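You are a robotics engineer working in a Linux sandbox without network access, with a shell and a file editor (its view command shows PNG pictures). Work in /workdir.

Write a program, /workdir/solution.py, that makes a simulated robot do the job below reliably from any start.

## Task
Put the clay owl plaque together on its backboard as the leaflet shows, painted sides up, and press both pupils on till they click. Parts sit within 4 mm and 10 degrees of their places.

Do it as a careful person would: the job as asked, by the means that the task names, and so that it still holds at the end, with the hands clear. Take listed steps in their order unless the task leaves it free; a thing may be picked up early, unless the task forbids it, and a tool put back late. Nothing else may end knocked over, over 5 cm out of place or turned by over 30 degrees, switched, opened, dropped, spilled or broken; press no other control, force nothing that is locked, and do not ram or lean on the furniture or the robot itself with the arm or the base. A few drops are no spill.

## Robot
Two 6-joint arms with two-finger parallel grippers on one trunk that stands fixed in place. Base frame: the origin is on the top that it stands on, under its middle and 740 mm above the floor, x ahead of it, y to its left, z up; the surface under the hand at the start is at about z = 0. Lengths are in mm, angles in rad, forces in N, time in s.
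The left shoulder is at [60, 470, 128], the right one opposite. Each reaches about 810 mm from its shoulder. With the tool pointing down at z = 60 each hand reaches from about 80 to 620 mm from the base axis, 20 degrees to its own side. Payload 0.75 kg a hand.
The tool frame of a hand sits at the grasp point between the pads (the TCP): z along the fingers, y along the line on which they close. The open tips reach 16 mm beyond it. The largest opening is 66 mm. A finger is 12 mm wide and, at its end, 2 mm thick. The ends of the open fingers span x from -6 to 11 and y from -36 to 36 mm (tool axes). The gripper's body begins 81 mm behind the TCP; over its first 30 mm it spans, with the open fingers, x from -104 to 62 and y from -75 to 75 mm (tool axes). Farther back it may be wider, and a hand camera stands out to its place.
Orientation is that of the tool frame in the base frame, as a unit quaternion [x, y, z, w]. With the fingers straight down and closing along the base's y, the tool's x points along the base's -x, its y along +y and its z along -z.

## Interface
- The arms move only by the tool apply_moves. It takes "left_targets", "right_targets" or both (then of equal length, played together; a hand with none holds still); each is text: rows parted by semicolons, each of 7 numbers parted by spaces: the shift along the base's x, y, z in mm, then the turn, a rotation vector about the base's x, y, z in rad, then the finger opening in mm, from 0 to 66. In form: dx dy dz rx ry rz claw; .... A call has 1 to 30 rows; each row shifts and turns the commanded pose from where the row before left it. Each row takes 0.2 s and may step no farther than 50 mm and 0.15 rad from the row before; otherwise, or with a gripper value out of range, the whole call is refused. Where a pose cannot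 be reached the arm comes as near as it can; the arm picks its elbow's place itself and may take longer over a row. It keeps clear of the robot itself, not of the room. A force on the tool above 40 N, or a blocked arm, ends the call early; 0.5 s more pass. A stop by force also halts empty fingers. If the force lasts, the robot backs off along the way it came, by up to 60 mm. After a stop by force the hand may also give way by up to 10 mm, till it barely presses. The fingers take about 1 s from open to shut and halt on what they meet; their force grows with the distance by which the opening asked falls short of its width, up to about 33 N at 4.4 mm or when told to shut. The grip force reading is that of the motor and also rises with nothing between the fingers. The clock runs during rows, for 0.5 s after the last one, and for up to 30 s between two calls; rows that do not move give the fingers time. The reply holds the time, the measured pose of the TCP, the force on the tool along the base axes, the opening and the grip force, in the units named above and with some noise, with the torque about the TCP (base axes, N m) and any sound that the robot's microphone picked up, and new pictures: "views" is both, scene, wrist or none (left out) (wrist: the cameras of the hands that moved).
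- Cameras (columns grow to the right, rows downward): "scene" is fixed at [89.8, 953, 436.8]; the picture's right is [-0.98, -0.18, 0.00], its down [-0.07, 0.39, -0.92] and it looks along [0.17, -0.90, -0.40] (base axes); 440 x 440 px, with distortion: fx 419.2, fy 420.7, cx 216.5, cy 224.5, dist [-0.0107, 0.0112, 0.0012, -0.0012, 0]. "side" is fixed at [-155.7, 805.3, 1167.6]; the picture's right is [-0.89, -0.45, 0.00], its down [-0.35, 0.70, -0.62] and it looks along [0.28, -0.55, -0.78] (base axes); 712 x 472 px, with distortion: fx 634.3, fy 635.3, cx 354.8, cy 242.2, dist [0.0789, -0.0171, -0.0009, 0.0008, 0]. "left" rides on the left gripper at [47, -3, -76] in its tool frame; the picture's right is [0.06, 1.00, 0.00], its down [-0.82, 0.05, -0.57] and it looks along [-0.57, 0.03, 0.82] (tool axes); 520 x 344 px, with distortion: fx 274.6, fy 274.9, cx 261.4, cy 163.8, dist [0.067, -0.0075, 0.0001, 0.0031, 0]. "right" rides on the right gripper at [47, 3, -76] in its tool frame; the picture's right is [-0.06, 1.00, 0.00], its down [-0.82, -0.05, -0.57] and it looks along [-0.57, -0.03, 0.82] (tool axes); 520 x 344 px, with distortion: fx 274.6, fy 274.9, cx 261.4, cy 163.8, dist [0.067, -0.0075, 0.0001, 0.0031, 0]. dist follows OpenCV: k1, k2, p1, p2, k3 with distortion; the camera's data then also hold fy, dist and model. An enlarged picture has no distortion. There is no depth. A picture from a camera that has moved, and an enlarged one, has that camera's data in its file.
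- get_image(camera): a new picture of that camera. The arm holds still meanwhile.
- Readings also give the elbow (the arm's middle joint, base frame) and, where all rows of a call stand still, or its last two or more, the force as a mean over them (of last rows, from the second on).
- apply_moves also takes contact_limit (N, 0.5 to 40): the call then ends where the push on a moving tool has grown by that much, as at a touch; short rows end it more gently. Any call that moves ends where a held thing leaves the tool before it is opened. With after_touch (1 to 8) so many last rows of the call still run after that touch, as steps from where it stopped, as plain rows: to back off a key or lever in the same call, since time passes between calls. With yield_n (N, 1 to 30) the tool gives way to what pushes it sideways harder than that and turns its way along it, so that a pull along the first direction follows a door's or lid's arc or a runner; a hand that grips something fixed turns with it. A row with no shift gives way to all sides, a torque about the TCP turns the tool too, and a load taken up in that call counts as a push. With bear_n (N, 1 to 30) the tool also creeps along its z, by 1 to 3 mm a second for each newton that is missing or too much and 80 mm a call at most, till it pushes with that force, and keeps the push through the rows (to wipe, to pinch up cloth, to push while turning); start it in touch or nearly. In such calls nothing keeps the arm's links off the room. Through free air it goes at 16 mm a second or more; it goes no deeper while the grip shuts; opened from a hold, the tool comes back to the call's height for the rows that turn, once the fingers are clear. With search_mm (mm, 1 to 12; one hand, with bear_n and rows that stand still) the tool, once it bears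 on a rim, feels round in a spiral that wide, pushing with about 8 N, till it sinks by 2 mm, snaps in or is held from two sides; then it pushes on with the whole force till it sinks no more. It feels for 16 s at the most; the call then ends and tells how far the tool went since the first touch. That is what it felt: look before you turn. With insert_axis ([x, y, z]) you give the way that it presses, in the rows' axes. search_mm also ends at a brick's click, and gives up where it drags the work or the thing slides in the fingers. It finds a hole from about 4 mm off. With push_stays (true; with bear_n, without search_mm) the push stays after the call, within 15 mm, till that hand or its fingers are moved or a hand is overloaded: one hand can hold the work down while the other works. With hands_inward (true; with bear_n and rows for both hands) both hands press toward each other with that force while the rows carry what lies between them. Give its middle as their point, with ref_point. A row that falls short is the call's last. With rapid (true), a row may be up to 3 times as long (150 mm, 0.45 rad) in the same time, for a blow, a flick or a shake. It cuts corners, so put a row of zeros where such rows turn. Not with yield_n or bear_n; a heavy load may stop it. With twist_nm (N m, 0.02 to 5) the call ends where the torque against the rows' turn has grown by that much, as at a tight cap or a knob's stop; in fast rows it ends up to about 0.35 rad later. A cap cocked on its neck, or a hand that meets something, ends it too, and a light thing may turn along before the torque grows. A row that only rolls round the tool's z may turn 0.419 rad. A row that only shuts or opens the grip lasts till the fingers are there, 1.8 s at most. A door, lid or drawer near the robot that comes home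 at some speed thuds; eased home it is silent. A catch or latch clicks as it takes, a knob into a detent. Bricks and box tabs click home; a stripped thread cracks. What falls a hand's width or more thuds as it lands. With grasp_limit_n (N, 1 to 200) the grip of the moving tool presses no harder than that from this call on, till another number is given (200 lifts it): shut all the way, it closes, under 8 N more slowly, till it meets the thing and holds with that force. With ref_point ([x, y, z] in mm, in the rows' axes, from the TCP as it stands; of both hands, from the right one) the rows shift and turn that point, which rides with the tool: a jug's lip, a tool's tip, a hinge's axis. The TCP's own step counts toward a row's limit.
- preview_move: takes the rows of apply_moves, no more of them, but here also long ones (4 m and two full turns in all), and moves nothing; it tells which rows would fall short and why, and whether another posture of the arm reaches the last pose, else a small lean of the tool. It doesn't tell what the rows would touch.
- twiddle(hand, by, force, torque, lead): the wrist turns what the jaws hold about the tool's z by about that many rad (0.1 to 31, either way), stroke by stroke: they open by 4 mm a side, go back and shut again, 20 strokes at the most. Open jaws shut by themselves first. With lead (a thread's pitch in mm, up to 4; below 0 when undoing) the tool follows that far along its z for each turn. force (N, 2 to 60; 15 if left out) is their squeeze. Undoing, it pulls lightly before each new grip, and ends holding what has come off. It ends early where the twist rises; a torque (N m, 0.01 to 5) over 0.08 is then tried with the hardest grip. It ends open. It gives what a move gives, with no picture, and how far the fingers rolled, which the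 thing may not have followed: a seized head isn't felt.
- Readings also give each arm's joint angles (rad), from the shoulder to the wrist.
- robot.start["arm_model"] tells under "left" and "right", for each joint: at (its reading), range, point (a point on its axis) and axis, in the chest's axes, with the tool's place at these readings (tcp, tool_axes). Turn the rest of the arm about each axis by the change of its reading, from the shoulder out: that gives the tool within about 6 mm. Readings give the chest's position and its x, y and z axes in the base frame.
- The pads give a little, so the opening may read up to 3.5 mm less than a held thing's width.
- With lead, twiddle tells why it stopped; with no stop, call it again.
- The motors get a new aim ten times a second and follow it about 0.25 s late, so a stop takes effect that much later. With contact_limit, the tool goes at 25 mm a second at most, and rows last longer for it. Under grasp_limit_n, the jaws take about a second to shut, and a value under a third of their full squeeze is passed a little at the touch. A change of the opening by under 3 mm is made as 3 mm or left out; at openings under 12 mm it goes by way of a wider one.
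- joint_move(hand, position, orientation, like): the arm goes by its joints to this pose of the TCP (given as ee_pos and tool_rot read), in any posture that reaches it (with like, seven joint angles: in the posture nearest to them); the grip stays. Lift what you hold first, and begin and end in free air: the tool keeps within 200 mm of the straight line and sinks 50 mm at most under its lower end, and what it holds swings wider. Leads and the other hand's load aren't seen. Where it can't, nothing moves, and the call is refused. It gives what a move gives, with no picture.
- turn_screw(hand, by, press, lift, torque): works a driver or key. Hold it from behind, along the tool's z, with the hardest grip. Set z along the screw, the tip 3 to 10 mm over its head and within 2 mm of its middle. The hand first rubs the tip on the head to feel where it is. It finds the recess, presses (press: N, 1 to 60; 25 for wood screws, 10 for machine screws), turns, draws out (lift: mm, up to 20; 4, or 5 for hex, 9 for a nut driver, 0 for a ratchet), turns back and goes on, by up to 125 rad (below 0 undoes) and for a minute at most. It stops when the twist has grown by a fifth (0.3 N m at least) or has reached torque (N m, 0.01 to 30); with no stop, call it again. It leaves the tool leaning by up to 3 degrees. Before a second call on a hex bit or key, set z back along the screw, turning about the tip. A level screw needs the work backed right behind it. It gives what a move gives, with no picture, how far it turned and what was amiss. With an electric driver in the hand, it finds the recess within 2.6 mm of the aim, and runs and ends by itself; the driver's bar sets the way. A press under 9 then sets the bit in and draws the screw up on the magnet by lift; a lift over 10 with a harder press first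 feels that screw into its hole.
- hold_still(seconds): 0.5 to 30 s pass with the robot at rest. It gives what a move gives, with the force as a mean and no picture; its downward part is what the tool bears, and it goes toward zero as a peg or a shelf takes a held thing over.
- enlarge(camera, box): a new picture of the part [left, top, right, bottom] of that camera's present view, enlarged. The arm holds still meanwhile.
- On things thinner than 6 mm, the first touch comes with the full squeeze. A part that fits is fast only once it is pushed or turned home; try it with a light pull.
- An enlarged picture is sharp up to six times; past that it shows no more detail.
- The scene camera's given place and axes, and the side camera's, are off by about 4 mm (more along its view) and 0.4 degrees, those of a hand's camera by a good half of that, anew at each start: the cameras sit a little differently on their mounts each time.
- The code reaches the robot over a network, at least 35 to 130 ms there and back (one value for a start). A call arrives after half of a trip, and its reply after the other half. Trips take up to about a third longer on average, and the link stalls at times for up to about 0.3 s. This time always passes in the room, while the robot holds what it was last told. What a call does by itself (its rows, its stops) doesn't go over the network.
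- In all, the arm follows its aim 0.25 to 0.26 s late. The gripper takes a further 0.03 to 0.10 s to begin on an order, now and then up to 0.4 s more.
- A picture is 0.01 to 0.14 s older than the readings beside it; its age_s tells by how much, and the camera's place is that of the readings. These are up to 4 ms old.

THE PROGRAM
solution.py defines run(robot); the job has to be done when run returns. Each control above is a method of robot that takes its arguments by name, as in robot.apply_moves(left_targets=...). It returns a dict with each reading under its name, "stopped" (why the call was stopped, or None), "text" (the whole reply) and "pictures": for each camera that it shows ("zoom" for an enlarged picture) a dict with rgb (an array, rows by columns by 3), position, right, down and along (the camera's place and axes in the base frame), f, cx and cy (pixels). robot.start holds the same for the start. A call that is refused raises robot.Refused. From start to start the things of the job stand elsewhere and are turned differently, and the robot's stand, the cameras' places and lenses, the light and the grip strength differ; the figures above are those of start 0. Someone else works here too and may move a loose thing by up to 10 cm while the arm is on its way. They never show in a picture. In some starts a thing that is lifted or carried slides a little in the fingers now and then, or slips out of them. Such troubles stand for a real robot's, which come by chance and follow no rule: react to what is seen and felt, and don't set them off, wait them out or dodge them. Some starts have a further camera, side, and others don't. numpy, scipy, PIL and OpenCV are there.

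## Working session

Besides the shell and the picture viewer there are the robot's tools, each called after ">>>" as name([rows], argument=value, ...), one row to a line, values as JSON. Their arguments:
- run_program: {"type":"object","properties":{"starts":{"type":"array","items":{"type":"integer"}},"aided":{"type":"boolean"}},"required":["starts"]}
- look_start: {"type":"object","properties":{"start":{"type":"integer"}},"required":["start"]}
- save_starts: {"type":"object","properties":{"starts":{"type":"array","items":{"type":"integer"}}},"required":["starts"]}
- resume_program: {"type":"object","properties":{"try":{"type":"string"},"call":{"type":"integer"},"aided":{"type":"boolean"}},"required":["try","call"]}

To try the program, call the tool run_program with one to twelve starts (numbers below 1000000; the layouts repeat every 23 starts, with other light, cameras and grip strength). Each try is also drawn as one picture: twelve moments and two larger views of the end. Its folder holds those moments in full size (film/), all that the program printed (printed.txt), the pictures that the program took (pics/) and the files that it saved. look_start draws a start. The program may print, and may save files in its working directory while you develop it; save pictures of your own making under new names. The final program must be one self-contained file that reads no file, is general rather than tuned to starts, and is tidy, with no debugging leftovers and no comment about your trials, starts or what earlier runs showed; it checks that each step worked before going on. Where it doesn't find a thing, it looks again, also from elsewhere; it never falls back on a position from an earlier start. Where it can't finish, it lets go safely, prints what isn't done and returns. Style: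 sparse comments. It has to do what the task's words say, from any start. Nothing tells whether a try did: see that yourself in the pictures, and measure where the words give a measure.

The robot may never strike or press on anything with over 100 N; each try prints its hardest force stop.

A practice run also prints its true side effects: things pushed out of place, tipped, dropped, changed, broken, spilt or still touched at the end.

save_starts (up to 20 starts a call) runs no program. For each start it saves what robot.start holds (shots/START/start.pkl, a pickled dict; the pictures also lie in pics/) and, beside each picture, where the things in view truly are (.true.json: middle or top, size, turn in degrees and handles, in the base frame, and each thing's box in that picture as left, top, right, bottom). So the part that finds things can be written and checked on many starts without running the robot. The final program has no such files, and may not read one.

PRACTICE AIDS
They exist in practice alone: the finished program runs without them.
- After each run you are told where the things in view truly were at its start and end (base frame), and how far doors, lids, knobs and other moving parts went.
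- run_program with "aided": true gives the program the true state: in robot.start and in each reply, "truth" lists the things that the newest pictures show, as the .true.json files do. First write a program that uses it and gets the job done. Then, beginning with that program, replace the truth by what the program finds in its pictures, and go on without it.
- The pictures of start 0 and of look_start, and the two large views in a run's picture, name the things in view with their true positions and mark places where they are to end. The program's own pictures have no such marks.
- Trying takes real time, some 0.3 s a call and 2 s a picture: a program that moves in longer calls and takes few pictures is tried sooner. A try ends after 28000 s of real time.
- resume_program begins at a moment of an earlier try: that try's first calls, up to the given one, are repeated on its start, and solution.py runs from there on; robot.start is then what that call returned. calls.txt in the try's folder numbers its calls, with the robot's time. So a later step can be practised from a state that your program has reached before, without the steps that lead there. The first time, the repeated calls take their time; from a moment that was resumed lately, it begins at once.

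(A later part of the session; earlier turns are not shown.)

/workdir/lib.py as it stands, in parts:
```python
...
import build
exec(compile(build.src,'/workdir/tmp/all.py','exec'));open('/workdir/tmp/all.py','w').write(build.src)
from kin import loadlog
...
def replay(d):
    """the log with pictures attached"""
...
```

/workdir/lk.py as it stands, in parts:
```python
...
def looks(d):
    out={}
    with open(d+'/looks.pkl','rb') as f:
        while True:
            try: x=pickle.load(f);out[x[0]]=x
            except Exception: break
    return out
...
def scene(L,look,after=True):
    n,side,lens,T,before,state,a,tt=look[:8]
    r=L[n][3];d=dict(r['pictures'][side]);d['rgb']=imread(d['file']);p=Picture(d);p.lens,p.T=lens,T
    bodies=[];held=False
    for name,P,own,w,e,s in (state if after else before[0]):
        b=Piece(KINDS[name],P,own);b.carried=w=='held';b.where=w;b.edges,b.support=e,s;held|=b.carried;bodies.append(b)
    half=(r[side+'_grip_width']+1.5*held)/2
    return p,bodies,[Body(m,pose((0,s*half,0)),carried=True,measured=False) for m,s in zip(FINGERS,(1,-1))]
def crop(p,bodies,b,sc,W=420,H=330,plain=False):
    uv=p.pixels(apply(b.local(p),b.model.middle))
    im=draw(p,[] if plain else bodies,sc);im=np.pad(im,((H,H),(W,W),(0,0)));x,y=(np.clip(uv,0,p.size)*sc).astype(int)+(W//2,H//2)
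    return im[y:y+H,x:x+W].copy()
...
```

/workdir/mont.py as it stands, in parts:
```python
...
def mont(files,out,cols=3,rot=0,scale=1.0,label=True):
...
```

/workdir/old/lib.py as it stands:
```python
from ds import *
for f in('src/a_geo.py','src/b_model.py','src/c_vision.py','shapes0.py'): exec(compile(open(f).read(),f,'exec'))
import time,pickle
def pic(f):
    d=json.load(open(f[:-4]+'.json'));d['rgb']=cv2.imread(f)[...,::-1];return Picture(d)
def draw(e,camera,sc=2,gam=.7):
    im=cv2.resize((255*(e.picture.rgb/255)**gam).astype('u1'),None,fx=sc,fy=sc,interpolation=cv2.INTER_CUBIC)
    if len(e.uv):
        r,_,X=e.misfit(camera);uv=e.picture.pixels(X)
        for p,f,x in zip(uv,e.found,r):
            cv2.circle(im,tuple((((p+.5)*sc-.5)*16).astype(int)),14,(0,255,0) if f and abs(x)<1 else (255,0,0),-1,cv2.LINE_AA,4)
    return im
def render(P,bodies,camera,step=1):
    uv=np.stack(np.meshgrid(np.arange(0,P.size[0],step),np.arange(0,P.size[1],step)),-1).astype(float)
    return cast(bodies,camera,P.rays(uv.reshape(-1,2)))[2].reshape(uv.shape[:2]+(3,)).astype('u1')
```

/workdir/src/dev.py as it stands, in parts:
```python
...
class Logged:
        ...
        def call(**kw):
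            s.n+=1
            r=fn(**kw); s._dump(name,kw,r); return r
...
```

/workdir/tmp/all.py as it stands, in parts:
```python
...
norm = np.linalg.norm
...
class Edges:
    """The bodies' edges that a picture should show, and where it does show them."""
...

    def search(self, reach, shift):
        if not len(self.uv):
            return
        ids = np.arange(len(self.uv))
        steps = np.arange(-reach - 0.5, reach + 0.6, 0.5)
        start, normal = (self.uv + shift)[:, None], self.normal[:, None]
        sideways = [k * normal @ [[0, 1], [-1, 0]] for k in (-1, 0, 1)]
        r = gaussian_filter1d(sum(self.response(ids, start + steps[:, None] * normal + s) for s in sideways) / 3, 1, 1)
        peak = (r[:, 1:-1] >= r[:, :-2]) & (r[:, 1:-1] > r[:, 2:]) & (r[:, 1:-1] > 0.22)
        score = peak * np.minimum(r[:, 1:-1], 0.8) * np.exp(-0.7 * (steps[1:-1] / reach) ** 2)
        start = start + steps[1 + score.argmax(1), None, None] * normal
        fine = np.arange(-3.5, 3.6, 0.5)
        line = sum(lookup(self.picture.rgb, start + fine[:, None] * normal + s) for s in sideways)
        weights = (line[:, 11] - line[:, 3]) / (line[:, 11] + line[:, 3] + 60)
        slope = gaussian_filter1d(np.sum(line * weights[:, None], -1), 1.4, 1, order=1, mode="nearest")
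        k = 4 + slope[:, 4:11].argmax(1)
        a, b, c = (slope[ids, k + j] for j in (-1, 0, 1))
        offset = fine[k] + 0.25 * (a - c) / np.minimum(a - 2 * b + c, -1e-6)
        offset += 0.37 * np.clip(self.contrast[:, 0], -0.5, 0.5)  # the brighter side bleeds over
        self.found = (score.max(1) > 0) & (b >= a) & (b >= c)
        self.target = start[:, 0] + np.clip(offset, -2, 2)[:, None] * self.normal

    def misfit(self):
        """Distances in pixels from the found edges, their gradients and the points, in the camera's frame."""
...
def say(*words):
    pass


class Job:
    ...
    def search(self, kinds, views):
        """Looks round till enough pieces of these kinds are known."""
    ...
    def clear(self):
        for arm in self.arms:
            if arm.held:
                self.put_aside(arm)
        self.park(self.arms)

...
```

View /workdir/tmp/a.png

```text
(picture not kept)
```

```bash
cd /workdir; cat t20.py; cat src/dev.py; grep -n "def check_hold" -A26 src/i_job.py; sed -n '/^def fit/,/^    return x/p' src/c_vision.py; sed -n '/    def search/,/^def fit/p' src/c_vision.py | tail -28
```

```text
from lk import *
ims=[]
for a in sys.argv[1:]:
    d,n=a.split(':');d='runs/'+d;K=looks(d);L=replay(d);p,bs,f=scene(L,K[int(n)],True);ims+=[draw(p,bs+f,1.5)]
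mont(ims,'tmp/a.png',2)
import pickle, time as _time, traceback, io, base64, zlib
np.set_printoptions(suppress=True,linewidth=200)
_out=[];_R=[]
def say(*w):
    if not _out: _out.append(open('say.txt','w'))
    print(_R[0].n if _R else '',*w,file=_out[0],flush=True)
class Logged:
    """development wrapper: records every call"""
    def __init__(s, robot):
        s._r=robot; s.start=robot.start; s.Refused=robot.Refused; s.n=0; _R.append(s)
        s.f=open('log.pkl','wb'); s._dump('start',{},robot.start)
    def _dump(s,name,kw,r):
        d={k:v for k,v in r.items() if k!='pictures'}
        d['pictures']={c:{k:v for k,v in p.items() if k!='rgb'} for c,p in (r.get('pictures') or {}).items()}
        pickle.dump((s.n,name,kw,d,_time.time()),s.f); s.f.flush()
    def __getattr__(s,name):
        fn=getattr(s._r,name)
        def call(**kw):
            s.n+=1
            r=fn(**kw); s._dump(name,kw,r); return r
        return call
_update=Bench.update;_looks=[]
def _upd(s,arm,picture,*a,**k):
    if not _looks: _looks.append(open('looks.pkl','wb'))
    def state(): return [(b.kind.name,b.T,b.own,w,int(b.edges),float(b.support)) for w,l in(('board',[s.board]),('mounted',s.mounted),('loose',s.loose),('held',[arm.held])) for b in l if b]
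    before=state(),s.doubt.copy(),[x.errors for x in s.arms];r=_update(s,arm,picture,*a,**k)
    pickle.dump((arm.robot.n,arm.side,arm.lens,picture.T,before,state(),a,getattr(arm,'table_tone',None)),_looks[0]);_looks[0].flush();return r
Bench.update=_upd
def _freeze(job):
    kinds={s.kind.name:s.kind for s in job.seats};kinds['backboard']=job.backboard
    ids={id(k):('kind',n) for n,k in kinds.items()}|{id(k.model):('model',n) for n,k in kinds.items()}
    ids|={id(job.arms[0].robot):('robot',0),id(job.outlooks):('list',0)}|{id(a.reply):('list',0) for a in job.arms}
    class P(pickle.Pickler):
        def persistent_id(s,o):
            if isinstance(o,type) and globals().get(o.__name__) is o: return ('class',o.__name__)
            return ids.get(id(o))
        def reducer_override(s,o):
            if globals().get(type(o).__name__) is type(o): return object.__new__,(type(o),),vars(o)
            return NotImplemented
    f=io.BytesIO();P(f).dump(job);return zlib.compress(f.getvalue())
def _thaw(data,robot):
    kinds={s.kind.name:s.kind for st in leaflet_steps() for s in st};kinds['backboard']=backboard()
    class U(pickle.Unpickler):
        def persistent_load(s,p): return {'class':globals().get,'kind':kinds.get,'model':lambda n:kinds[n].model,'robot':lambda n:robot,'list':lambda n:[]}[p[0]](p[1])
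    return U(io.BytesIO(zlib.decompress(data))).load()
_fill=Job.fill;_ck={}
def _f(s,seat):
    _ck[_R[0].n]=_freeze(s);pickle.dump(_ck,open('ck.pkl','wb'));say('== seat',s.seats.index(seat),seat.kind.name,'t',s.active.reply and s.active.reply['time'])
    return _fill(s,seat)
Job.fill=_f
CK=None
def resumed(job):
    for seat in job.seats:
        if not job.done(seat): job.fill(seat)
    job.park(job.arms)
_run=run
def run(robot):
    robot=Logged(robot)
    try:
        if CK:
            job=_thaw(base64.b85decode(CK),robot)
            for a in job.arms:
                p=Picture(CAM|{'rgb':np.zeros((344,520,3))});p.lens=a.lens;o,a.opening=a.opening,66;job.map_outlooks(a,p);a.opening=o
            resumed(job)
        else: _run(robot)
    except Exception as e: say(traceback.format_exc());print('CRASH',repr(e))
CAM=dict(f=274.6,fy=274.9,cx=261.4,cy=163.8,dist=[0.067,-0.0075,0.0001,0.0031,0],position=[0,0,0],right=[1,0,0],down=[0,1,0],along=[0,0,1])
274:    def check_hold(self, arm):
275-        """Finds how the piece sits in the fingers now, and returns the picture."""
276-        piece, before = arm.held, arm.held.T
277-        piece.own = spread(2, 2, 3, 3)
278-        picture = self.look(arm, 10)
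279-        if arm.opening < piece.width - 8:
280-            raise Setback("it has slipped out")
281-        if not piece.seen(0.8, 12):
282-            tries = []
283-            backdrop = self.bench.hand(arm)[:2] + [Body(b.model, b.T, measured=False) for b in self.bench.plaque]
284-            slips = [pose((x, 0, z), rot_y(a * DEG)) for a in range(-45, 46, 15) for x in (-8, 0, 8) for z in (-3, 4)]
285-            for slip in slips + [flat(0, 0, twist * DEG) for twist in (-22, -11, 11, 22)]:
286-                tries.append(Body(piece.model, PADS @ slip @ inv(PADS) @ before, spread(4, 4, 8, 4), carried=True))
287-                fit(picture, Body(None, arm.tool), backdrop + tries[-1:], np.eye(1), (8, 4, 2.5), 12)
288-            best = max(tries, key=lambda b: (b.support - 0.6) * b.edges ** 0.5)
289-            if best.seen(max(0.75, piece.support + 0.15), 12):
290-                piece.T, piece.support, piece.edges = best.T, best.support, best.edges
291-        say("  hold", (between(before, piece.T) * [1, 1, 1, 57, 57, 57]).round(1), piece.edges, round(piece.support, 2))
292-        return picture
293-
294-    def check_board(self, arm):
295-        """Looks at the plaque, and at the piece held over it."""
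296-        picture, plaque = self.check_hold(arm) if arm.held else self.look(arm, 10), self.bench.plaque
297-        if sum(b.edges * (b.support - 0.5) for b in plaque) < 8 and not self.find_board(arm, picture):
298-            self.board_lost = True
299-            raise Setback("the backboard isn't where it was")
300-        if arm.held and not arm.held.seen(0.6, 12):
def fit(picture, eye, bodies, doubt, reaches=(6, 3, 2.5), sweep=0):
    """Moves the eye (the tool that bears the camera) and the bodies till their edges lie on the picture's.

    doubt is the covariance of the shared unknowns; their correction and new covariance are returned.
    """
    n, private = len(doubt), [b for b in bodies if b.own is not None]
    prior = np.diag(np.concatenate([np.ones(n)] + [b.own ** -2.0 for b in private]))
    prior[:n, :n] = np.linalg.inv(doubt)
    first, moves = {}, {}
    for b in [eye] + bodies:
        first[b], moves[b] = b.T, np.zeros((6, len(prior)))
        if b.basis is not None:
            moves[b][:, :n] = b.basis
    for i, b in enumerate(private):
        moves[b][:, n + 6 * i:n + 6 * i + 6] = np.eye(6)
    x = np.zeros(len(prior))
    picture.T = eye.T @ picture.lens
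    for reach in reaches:
        edges = Edges(picture, bodies)
        shift = np.zeros((len(edges.uv), 2))
        if sweep:
            group = np.array([i if b.basis is None else -1 for i, b in enumerate(bodies)])[edges.body]
            for g in np.unique(group):
                shift[group == g] = edges.best_shift(np.nonzero(group == g)[0], sweep)
        edges.search(reach, shift)
        for width in ([sweep] if sweep else []) + [reach / k for k in (1, 2, 3, 4, 5)]:
            r, gradient, X = edges.misfit()
            J = np.zeros((len(r), len(x)))
            for index in np.unique(edges.body):
                body, ids = bodies[index], edges.body == index
                camera = picture.lens if body.carried else picture.T
                g, P = gradient[ids] @ camera[:3, :3].T, apply(camera, X[ids])
                for b, sign in ((body, 1),) if body.carried else ((body, 1), (eye, -1)):
                    J[ids] += sign * np.c_[g, np.cross(P - b.T[:3, 3], g)] @ moves[b]
            crowd = 1 + np.bincount(edges.body)[edges.body] / 100
            weight = edges.found / (1 + (r / width) ** 2) ** 2 / max(0.6, width) ** 2 / crowd
            H = prior + J.T @ (J * weight[:, None])
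            x -= np.linalg.solve(H, prior @ x + J.T @ (weight * r))
            for b in first:
                b.T = nudged(first[b], moves[b] @ x)
            picture.T = eye.T @ picture.lens
        sweep = 0
    r, _, X = edges.misfit()
    for index, b in enumerate(bodies):
        close = edges.found & (abs(r) < np.maximum(1.0, (b.basis is not None) * 0.65 * picture.f[0] / X[:, 2]))
        clear = (edges.body == index) & (close | edges.strong)
        b.edges = clear.sum()
        b.support = close[clear].sum() / max(b.edges, 1)
    return x[:n], np.linalg.inv(H)[:n, :n]
        steps = np.arange(-reach - 0.5, reach + 0.6, 0.5)
        start, normal = (self.uv + shift)[:, None], self.normal[:, None]
        sideways = [k * normal @ [[0, 1], [-1, 0]] for k in (-1, 0, 1)]
        r = gaussian_filter1d(sum(self.response(ids, start + steps[:, None] * normal + s) for s in sideways) / 3, 1, 1)
        peak = (r[:, 1:-1] >= r[:, :-2]) & (r[:, 1:-1] > r[:, 2:]) & (r[:, 1:-1] > 0.22)
        score = peak * np.minimum(r[:, 1:-1], 0.8) * np.exp(-0.7 * (steps[1:-1] / reach) ** 2)
        start = start + steps[1 + score.argmax(1), None, None] * normal
        fine = np.arange(-3.5, 3.6, 0.5)
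        line = sum(lookup(self.picture.rgb, start + fine[:, None] * normal + s) for s in sideways)
        weights = (line[:, 11] - line[:, 3]) / (line[:, 11] + line[:, 3] + 60)
        slope = gaussian_filter1d(np.sum(line * weights[:, None], -1), 1.4, 1, order=1, mode="nearest")
        k = 4 + slope[:, 4:11].argmax(1)
        a, b, c = (slope[ids, k + j] for j in (-1, 0, 1))
        offset = fine[k] + 0.25 * (a - c) / np.minimum(a - 2 * b + c, -1e-6)
        offset += 0.37 * np.clip(self.contrast[:, 0], -0.5, 0.5)  # the brighter side bleeds over
        self.found = (score.max(1) > 0) & (b >= a) & (b >= c)
        self.target = start[:, 0] + np.clip(offset, -2, 2)[:, None] * self.normal

    def misfit(self):
        """Distances in pixels from the found edges, their gradients and the points, in the camera's frame."""
        frames = np.array([b.local(self.picture) for b in self.bodies])[self.body]
        X = np.einsum("nij,nj->ni", frames[:, :3, :3], self.points) + frames[:, :3, 3]
        gradient = self.normal * self.picture.f / X[:, 2:]
        gradient = np.c_[gradient, -np.sum(gradient * X[:, :2], 1) / X[:, 2]]
        return np.sum((self.picture.pixels(X) - self.target) * self.normal, 1), gradient, X


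def fit(picture, eye, bodies, doubt, reaches=(6, 3, 2.5), sweep=0):
```

```bash
cd /workdir && cat lk.py; cat > hj.py <<'E'
# big jumps of a held piece in the dev logs
import sys,re,glob,numpy as np
out=[]
for f in sorted(glob.glob('runs/0[34]*/say.txt')):
    seat=''
    for l in open(f):
        l=' '.join(l.split())
        if '== seat' in l: seat=' '.join(l.split()[4:-2])
        m=re.match(r'(\d+) hold \[(.*)\] (\S+) ([\d.]+)',l)
        if m:
            v=np.array(m[2].split(),float)
            if np.linalg.norm(v[3:])>9 and seat in('pupil','eye ring','beak','foot'): print(f.split('/')[1],l,seat)
E
python3 hj.py
```

```text
# lk.py RUN name scale calls... : crops round a piece in logged looks, current models
from lib import *
def looks(d):
    out={}
    with open(d+'/looks.pkl','rb') as f:
        while True:
            try: x=pickle.load(f);out[x[0]]=x
            except Exception: break
    return out
KINDS={s.kind.name:s.kind for st in leaflet_steps() for s in st};KINDS['backboard']=backboard()
def scene(L,look,after=True):
    n,side,lens,T,before,state,a,tt=look[:8]
    r=L[n][3];d=dict(r['pictures'][side]);d['rgb']=imread(d['file']);p=Picture(d);p.lens,p.T=lens,T
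    bodies=[];held=False
    for name,P,own,w,e,s in (state if after else before[0]):
        b=Piece(KINDS[name],P,own);b.carried=w=='held';b.where=w;b.edges,b.support=e,s;held|=b.carried;bodies.append(b)
    half=(r[side+'_grip_width']+1.5*held)/2
    return p,bodies,[Body(m,pose((0,s*half,0)),carried=True,measured=False) for m,s in zip(FINGERS,(1,-1))]
def crop(p,bodies,b,sc,W=420,H=330,plain=False):
    uv=p.pixels(apply(b.local(p),b.model.middle))
    im=draw(p,[] if plain else bodies,sc);im=np.pad(im,((H,H),(W,W),(0,0)));x,y=(np.clip(uv,0,p.size)*sc).astype(int)+(W//2,H//2)
    return im[y:y+H,x:x+W].copy()
if __name__=='__main__':
    d=sys.argv[1];L=replay(d);K=looks(d);ims=[];sc=float(sys.argv[3])
    for n in sys.argv[4:]:
        p,bs,f=scene(L,K[int(n)]);c=[b for b in bs if b.kind.name.startswith(sys.argv[2])]
        b=min(c,key=lambda b:norm(b.local(p)[:3,3]))
        ims+=[crop(p,bs+f,b,sc,plain=True),crop(p,bs+f,b,sc)]
    mont(ims,'tmp/a.png',4)
030_start24 58 hold [ 0.1 -0.2 1. 2.6 13.7 0.3] 73 0.97 eye ring
037_start18 628 hold [ -1.4 0.1 -6.9 0.8 -40.8 0.6] 35 0.91 pupil
037_start18 649 hold [ 4.8 -0.3 5.6 0.5 51.9 0.3] 34 0.76 pupil
037_start18 753 hold [ -2.8 -0.9 4.5 2.6 -13.6 0.3] 37 0.95 pupil
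037_start37 533 hold [ -0.4 0.1 0.4 5.4 -1.2 -11. ] 45 0.98 beak
040_start59 510 hold [ 0.1 0.6 -0.1 -2.1 -1.2 -14.1] 59 1.0 beak
040_start61 556 hold [ -6. -0.1 -1.1 0.6 -28.4 -0.2] 35 1.0 beak
040_start67 623 hold [ -2.3 -0.1 1. 0.7 -15.6 -0.2] 40 0.98 pupil
040_start67 657 hold [-0.1 -0.4 5.7 2.4 29.8 0.6] 36 0.94 pupil
040_start67 691 hold [ 1. -0.1 -1.1 2.2 43.5 -0.3] 29 0.9 pupil
040_start67 695 hold [ -0.8 0.1 0.5 -1.2 -44. 0.4] 38 1.0 pupil
```

```bash
cd /workdir && cat > t21.py <<'E'
# t21.py RUN:call... : held piece, previous look plain | this look plain | overlay before | overlay after the ordinary fit
from lk import *
ims=[];C={}
for a in sys.argv[1:]:
    d,n=a.split(':');n=int(n)
    if d not in C: C[d]=looks('runs/'+d),replay('runs/'+d)
    K,L=C[d];m=max(k for k in K if k<n)
    p0,b0,f0=scene(L,K[m]);h0=[b for b in b0 if b.carried]
    p,bs,f=scene(L,K[n]);h=[b for b in bs if b.carried][0]
    row=[crop(p0,b0+f0,(h0 or [h])[0],5,300,300,True),crop(p,bs+f,h,5,300,300,True),crop(p,bs+f,h,5,300,300)]
    cv2.putText(row[0],f'{a} {h.support:.2f}',(4,14),0,.5,(255,255,0));ims+=row
mont(ims,'tmp/a.png',6)
E
python3 t21.py 030_start24:58 037_start18:628 037_start18:649 037_start18:753 037_start37:533 040_start59:510 040_start61:556 040_start67:623 040_start67:657 040_start67:691
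```

```text
(no output)
```

View /workdir/tmp/a.png

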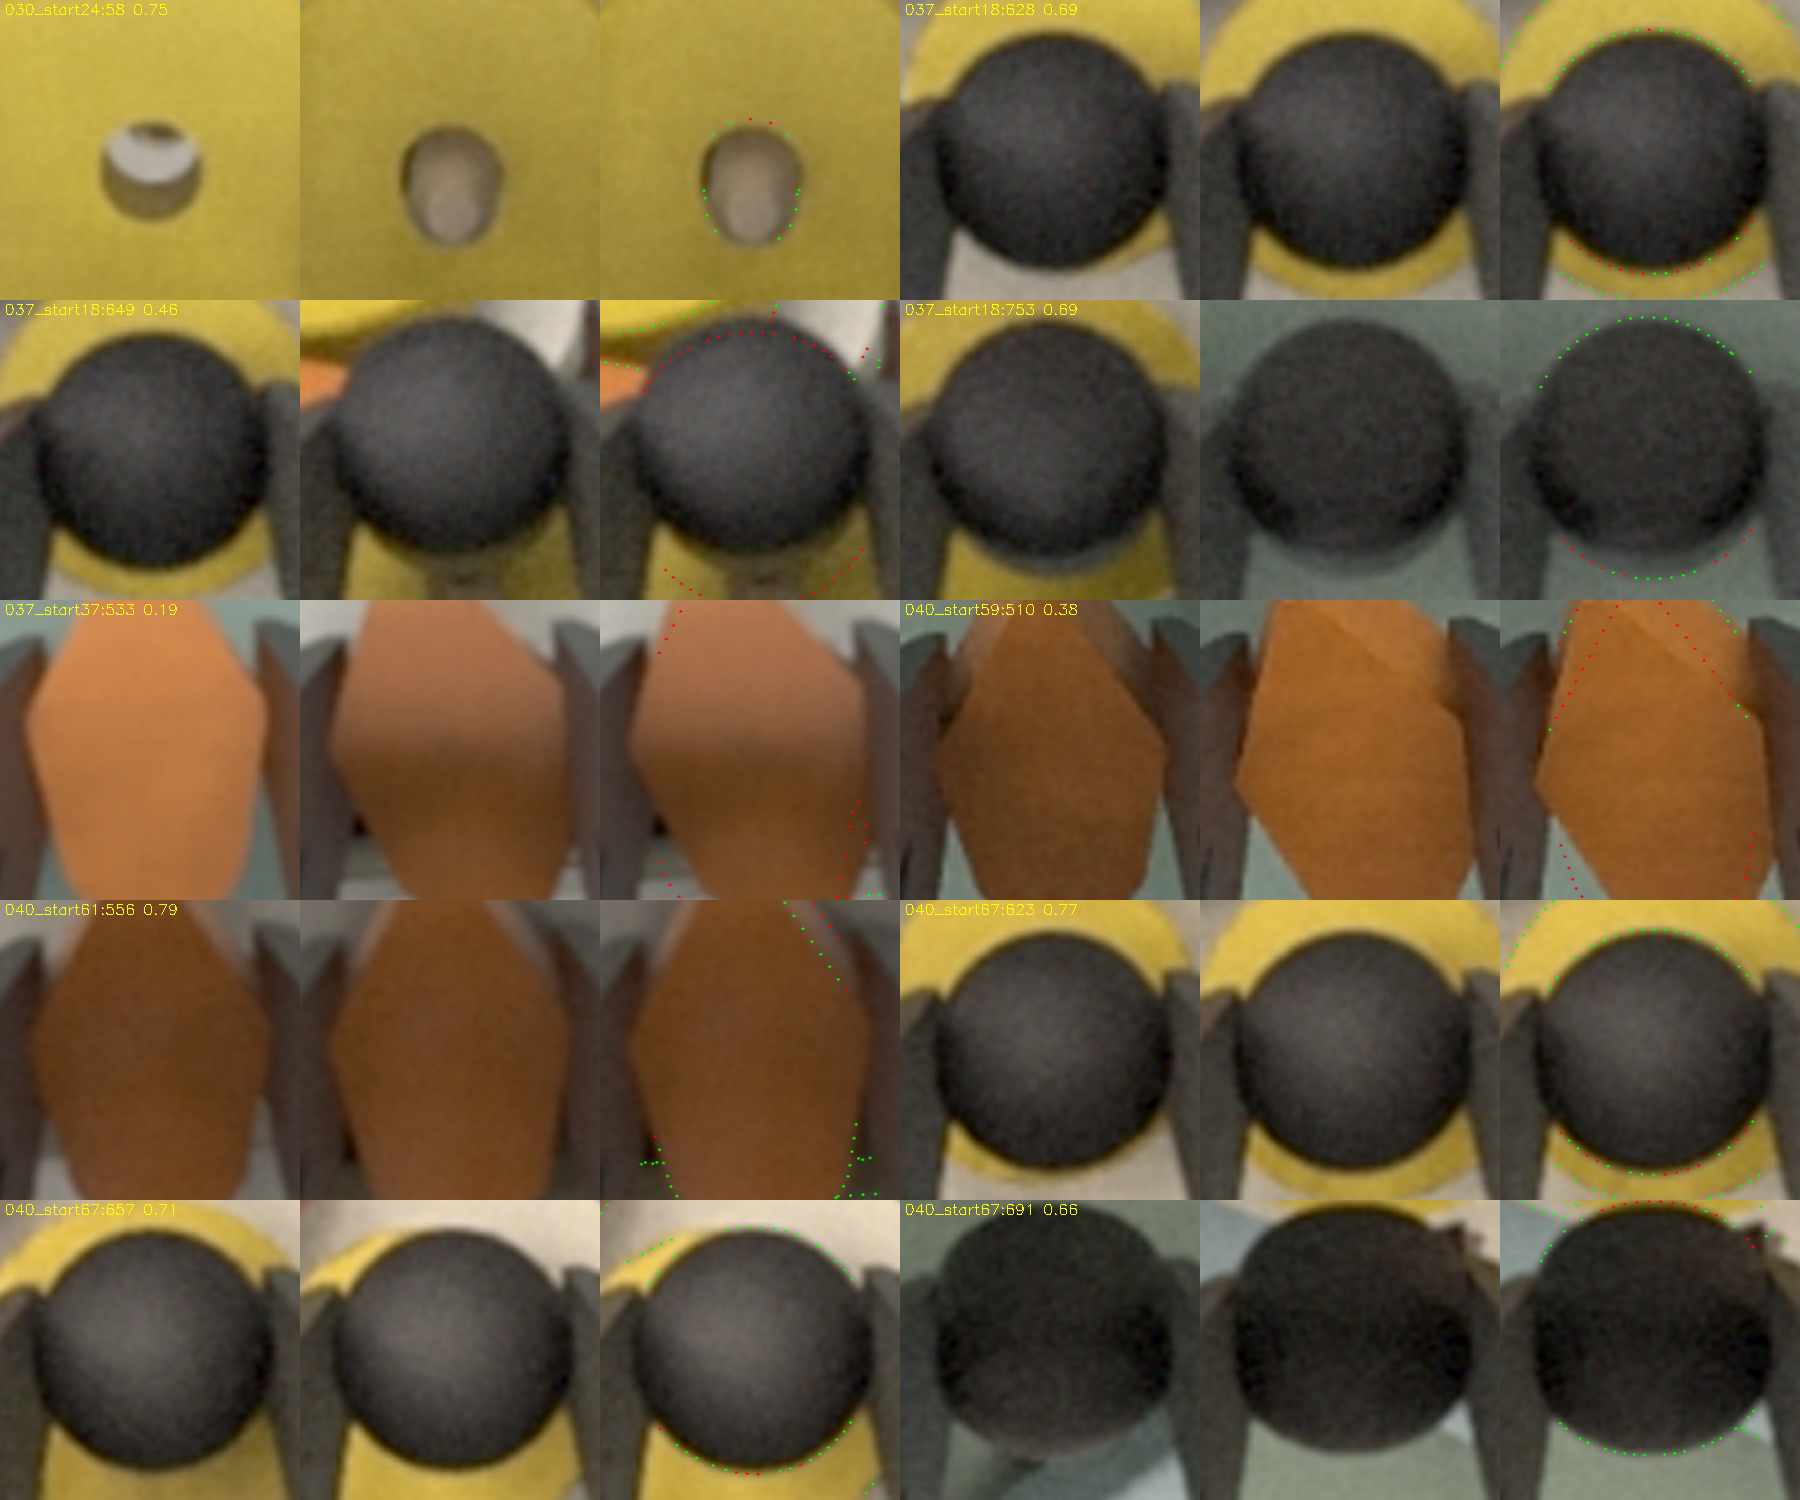

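```bash
cd /workdir && cat > t22.py <<'E'
# support of the ordinary fit of held pieces under several tolerances, for the looks that set off the slip search
from lk import *
import re
for d in sorted(glob.glob('runs/03[0-7]*')+glob.glob('runs/040*')):
    try: K=looks(d);L=None;S=open(d+'/say.txt').read()
    except Exception: continue
    for n,k in K.items():
        h=[s for s in k[5] if s[3]=='held']
        if not h or (h[0][5]>=0.8 and h[0][4]>=12): continue
        m=re.search(rf'^{n} +hold \[(.*)\] (\S+) ([\d.]+)',S,re.M)
        if not m: continue
        L=L or replay(d)
        try: p,bs,f=scene(L,k)
        except Exception: continue
        i=[b.carried for b in bs].index(True);e=Edges(p,bs+f);e.search(2.5,0*e.uv);r,_,X=e.misfit();out=[]
        for tol in (0,0.45,0.6):
            close=e.found&(abs(r)<np.maximum(1,tol*p.f[0]/X[:,2]));clear=(e.body==i)&(close|e.strong);out.append(close[clear].sum()/max(1,clear.sum()))
        v=np.array(m[1].split(),float)
        print(d[5:],n,h[0][0][:12],h[0][4],'%.2f'%h[0][5],'|',' '.join('%.2f'%o for o in out),'| -> %.1f mm %.0f deg'%(norm(v[:3]),norm(v[3:])),m[3],'JUMP'*(abs(float(m[3])-h[0][5])>0.1))
E
python3 t22.py > tmp/t22.txt; wc -l tmp/t22.txt; grep JUMP tmp/t22.txt; echo; grep -v JUMP tmp/t22.txt | awk '{print}' | cut -c1-80 | tail -45
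```

```text
26 tmp/t22.txt
030_start24 58 eye ring 85 0.75 | 0.83 0.87 0.88 | -> 1.0 mm 14 deg 0.97 JUMP
033_start50 491 face 178 0.65 | 0.64 0.69 0.73 | -> 2.0 mm 5 deg 0.99 JUMP
033_start51 546 beak 79 0.78 | 0.79 0.79 0.79 | -> 0.7 mm 1 deg 1.0 JUMP
033_start69 51 long left wi 165 0.22 | 0.05 0.06 0.08 | -> 10.6 mm 34 deg 0.9 JUMP
037_start18 628 pupil 39 0.69 | 0.60 0.60 0.60 | -> 7.0 mm 41 deg 0.91 JUMP
037_start18 649 pupil 35 0.46 | 0.05 0.10 0.14 | -> 7.4 mm 52 deg 0.76 JUMP
037_start18 753 pupil 39 0.69 | 0.74 0.76 0.79 | -> 5.4 mm 14 deg 0.95 JUMP
037_start35 523 beak 58 0.79 | 0.79 0.79 0.79 | -> 1.8 mm 6 deg 1.0 JUMP
037_start36 529 beak 40 0.78 | 0.76 0.76 0.76 | -> 0.9 mm 1 deg 1.0 JUMP
037_start37 533 beak 42 0.19 | 0.00 0.00 0.00 | -> 0.6 mm 12 deg 0.98 JUMP
040_start59 510 beak 78 0.38 | 0.16 0.20 0.23 | -> 0.6 mm 14 deg 1.0 JUMP
040_start59 547 beak 51 0.78 | 0.78 0.78 0.78 | -> 1.7 mm 5 deg 1.0 JUMP
040_start61 556 beak 58 0.79 | 0.80 0.80 0.80 | -> 6.1 mm 28 deg 1.0 JUMP
040_start67 623 pupil 35 0.77 | 0.74 0.74 0.74 | -> 2.5 mm 16 deg 0.98 JUMP
040_start67 657 pupil 35 0.71 | 0.85 0.85 0.85 | -> 5.7 mm 30 deg 0.94 JUMP
040_start67 691 pupil 38 0.66 | 0.68 0.68 0.68 | -> 1.5 mm 44 deg 0.9 JUMP
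040_start67 695 pupil 29 0.24 | 0.56 0.56 0.60 | -> 0.9 mm 44 deg 1.0 JUMP
040_start67 749 pupil 30 0.67 | 0.76 0.76 0.76 | -> 0.4 mm 2 deg 0.86 JUMP

030_start24 43 eye ring 81 0.79 | 0.79 0.80 0.84 | -> 0.2 mm 1 deg 0.79 
032_start32 526 foot 96 0.78 | 0.78 0.78 0.79 | -> 0.0 mm 0 deg 0.78 
032_start32 536 foot 103 0.77 | 0.77 0.78 0.79 | -> 0.6 mm 2 deg 0.77 
033_start50 797 pupil 34 0.74 | 0.76 0.76 0.76 | -> 0.2 mm 0 deg 0.74 
033_start51 637 pupil 36 0.75 | 0.76 0.76 0.76 | -> 0.0 mm 0 deg 0.75 
040_start59 652 pupil 39 0.79 | 0.82 0.85 0.95 | -> 0.9 mm 1 deg 0.79 
040_start67 697 pupil 35 0.74 | 0.65 0.65 0.65 | -> 0.4 mm 0 deg 0.74 
040_start67 699 pupil 37 0.73 | 0.73 0.73 0.73 | -> 0.1 mm 1 deg 0.73 
```

```bash
cd /workdir && cat > t23.py <<'E'
from lk import *
import inspect
src=open('/workdir/tmp/all.py').read();a=src.index('    def search(self, reach, shift)');b=src.index('    def misfit')
import textwrap
exec(textwrap.dedent(src[a:b]).rstrip()+"\n    self.dbg=(score.max(1)>0,fine[k],(b>=a)&(b>=c),steps[1+score.argmax(1)],fine[slope.argmax(1)])\n");Edges.search=search
for a in sys.argv[1:]:
    d,n=a.split(':');d='runs/'+d;p,bs,f=scene(replay(d),looks(d)[int(n)]);i=[b.carried for b in bs].index(True)
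    e=Edges(p,bs+f);e.search(2.5,0*e.uv);m=e.body==i;s=np.sign(e.contrast[m,0]);r=e.misfit()[0]
    print(a,'peak',e.dbg[0][m].mean().round(2),'fine ok',e.dbg[2][m].mean().round(2))
    print('  coarse',(e.dbg[3][m]*s));print('  fine  ',(e.dbg[4][m]*s));print('  contr ',abs(e.contrast[m,0]))
E
python3 t23.py 037_start18:628 040_start67:623 040_start67:691 040_start67:697 040_start61:556 | cut -c1-230
```

```text
037_start18:628 peak 1.0 fine ok 0.6
  coarse [-1.5 -1.5 -1.5 -2.  -1.5 -1.5 -1.5 -1.5 -1.5 -1.5 -1.5 -1.5 -1.5 -1.5 -1.5 -1.5 -1.5 -1.5 -1.5 -1.5 -1.  -2.  -2.  -2.  -2.  -2.  -1.5 -2.  -2.  -2.  -2.  -2.  -2.  -2.  -2.  -1.5 -1.5 -2.  -2.
 -2. ]
  fine   [1.5 1.  1.5 2.  1.5 1.5 1.5 1.5 1.5 1.5 1.5 1.  1.5 1.5 1.  1.5 1.5 1.5 1.  1.5 1.  2.  2.  2.  2.  2.  1.5 2.  2.  1.5 2.  2.  2.  2.  2.  1.5 1.5 2.  2.  2. ]
  contr  [0.6 0.6 0.6 0.6 0.6 0.6 0.6 0.6 0.6 0.6 0.6 0.6 0.6 0.6 0.6 0.6 0.6 0.6 0.6 0.6 0.6 0.6 0.6 0.6 0.6 0.6 0.6 0.6 0.6 0.6 0.6 0.6 0.6 0.6 0.6 0.6 0.6 0.6 0.6 0.6]
040_start67:623 peak 1.0 fine ok 0.74
  coarse [-1.5 -1.5 -1.5 -1.5 -1.5 -1.5 -1.5 -1.5 -1.5 -1.5 -1.5 -1.5 -1.5 -1.5 -1.  -1.5 -1.5 -1.5 -2.  -2.  -2.  -1.5 -1.5 -1.5 -2.  -2.  -1.5 -1.5 -1.5 -1.5 -1.5 -2.  -2.  -2.  -2. ]
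  fine   [1.5 1.5 1.5 1.5 1.5 1.5 1.5 1.  1.5 1.5 1.5 1.  1.5 1.5 1.  1.  1.5 1.5 2.  2.  2.  1.5 1.5 1.5 2.  2.  1.5 1.5 1.5 1.5 1.5 2.  2.  2.  2. ]
  contr  [0.6 0.6 0.6 0.6 0.6 0.6 0.6 0.6 0.6 0.6 0.6 0.6 0.6 0.6 0.6 0.6 0.6 0.6 0.6 0.6 0.6 0.6 0.6 0.6 0.6 0.6 0.6 0.6 0.6 0.6 0.6 0.6 0.6 0.6 0.6]
040_start67:691 peak 0.89 fine ok 0.68
  coarse [-2.5 -2.5 -2.  -2.  -2.  -2.  -2.5  2.5 -2.  -1.5 -1.  -2.  -1.  -0.5 -0.5 -2.5 -1.  -2.5 -1.  -1.  -1.  -1.  -1.  -1.  -1.  -1.  -1.  -1.  -1.  -1.  -1.  -1.  -1.  -0.5 -0.5 -1.  -0.5 -0.5]
  fine   [ 2.   2.   2.   2.   2.   2.   2.5 -2.5  2.   1.5  1.   2.   1.   0.5  0.5 -2.   1.  -2.   1.   1.   1.   1.   1.   1.   0.5  0.5  0.5  0.5  0.5  1.   1.   1.   0.5  0.5  0.5  1.   0.5  0.5]
  contr  [0.1 0.1 0.6 0.6 0.6 0.6 0.1 0.1 0.6 0.6 0.3 0.6 0.6 0.3 0.2 0.1 0.7 0.1 0.7 0.7 0.7 0.5 0.7 0.5 0.5 0.5 0.5 0.5 0.5 0.5 0.5 0.5 0.5 0.5 0.5 0.5 0.5 0.5]
040_start67:697 peak 0.92 fine ok 0.65
  coarse [-2.   2.5 -2.5 -2.5 -2.  -2.  -2.  -2.  -2.  -2.  -2.  -1.5 -1.5  1.  -1.  -0.  -0.  -1.  -0.  -0.5 -1.  -2.5 -1.  -1.  -1.  -1.   0.5 -2.  -2.  -2.  -1.5 -1.5 -1.  -1.  -2.  -1.5 -1.5]
  fine   [ 2.  -2.5  2.   2.   1.5  2.   2.   2.   1.5  1.5  1.5  1.5  2.  -2.   1.  -0.5 -0.   1.  -0.   0.5  0.5  2.   0.5  0.5  0.5  0.5 -1.   1.5  2.   2.   1.5  1.5  1.   0.5  2.   1.5  1.5]
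  contr  [0.6 0.1 0.1 0.1 0.6 0.6 0.6 0.6 0.6 0.6 0.6 0.6 0.6 0.2 0.3 0.2 0.1 0.8 0.1 0.8 0.8 0.6 0.8 0.8 0.8 0.8 0.1 0.6 0.6 0.6 0.6 0.6 0.8 0.8 0.6 0.6 0.6]
040_start61:556 peak 0.82 fine ok 0.8
  coarse [-0.  -0.5  0.  -0.5 -0.5 -2.5  2.5 -0.   0.  -2.5 -0.  -0.   0.  -2.5  0.  -2.5  0.  -2.5 -2.5  0.5 -2.5  0.5 -2.5  0.5 -2.5  0.5 -2.5  0.  -0.5  0.   0.  -0.5 -2.  -0.5 -1.5 -0.5 -1.  -0.5 -0.5
 -0.5 -0.5 -0.5 -0.5  0.5  0.5  0.5  0.5 -0.5  1.  -0.5  1.   1.  -0.5 -1.  -1.  -1.  -1.  -1.  -1.  -1. ]
  fine   [-0.  -0.  -0.5 -0.  -0.   2.  -2.  -0.   0.  -2.  -0.  -0.5  0.  -2.   0.  -2.   0.  -2.  -2.  -0.5 -2.  -0.5 -2.  -0.5 -2.  -0.5 -2.   0.   0.  -0.5 -1.5  0.5  2.   0.5  1.   0.5  1.   0.5  0.5
  0.5  0.5  0.5  0.5 -0.5 -0.5 -0.5 -0.5  0.5 -1.   0.5 -0.5 -1.   0.5  1.   0.5  0.5  1.   0.5  0.5  0.5]
  contr  [0.6 0.6 0.6 0.6 0.6 0.6 0.6 0.3 0.3 0.6 0.3 0.3 0.3 0.6 0.3 0.6 0.3 0.6 0.6 0.3 0.6 0.3 0.6 0.3 0.6 0.3 0.6 0.3 0.3 0.3 0.3 0.1 0.1 0.1 0.1 0.1 0.  0.  0.  0.  0.  0.  0.  0.  0.  0.  0.  0.4 0.
 0.4 0.  0.  0.4 0.4 0.4 0.4 0.4 0.4 0.4 0.4]
```

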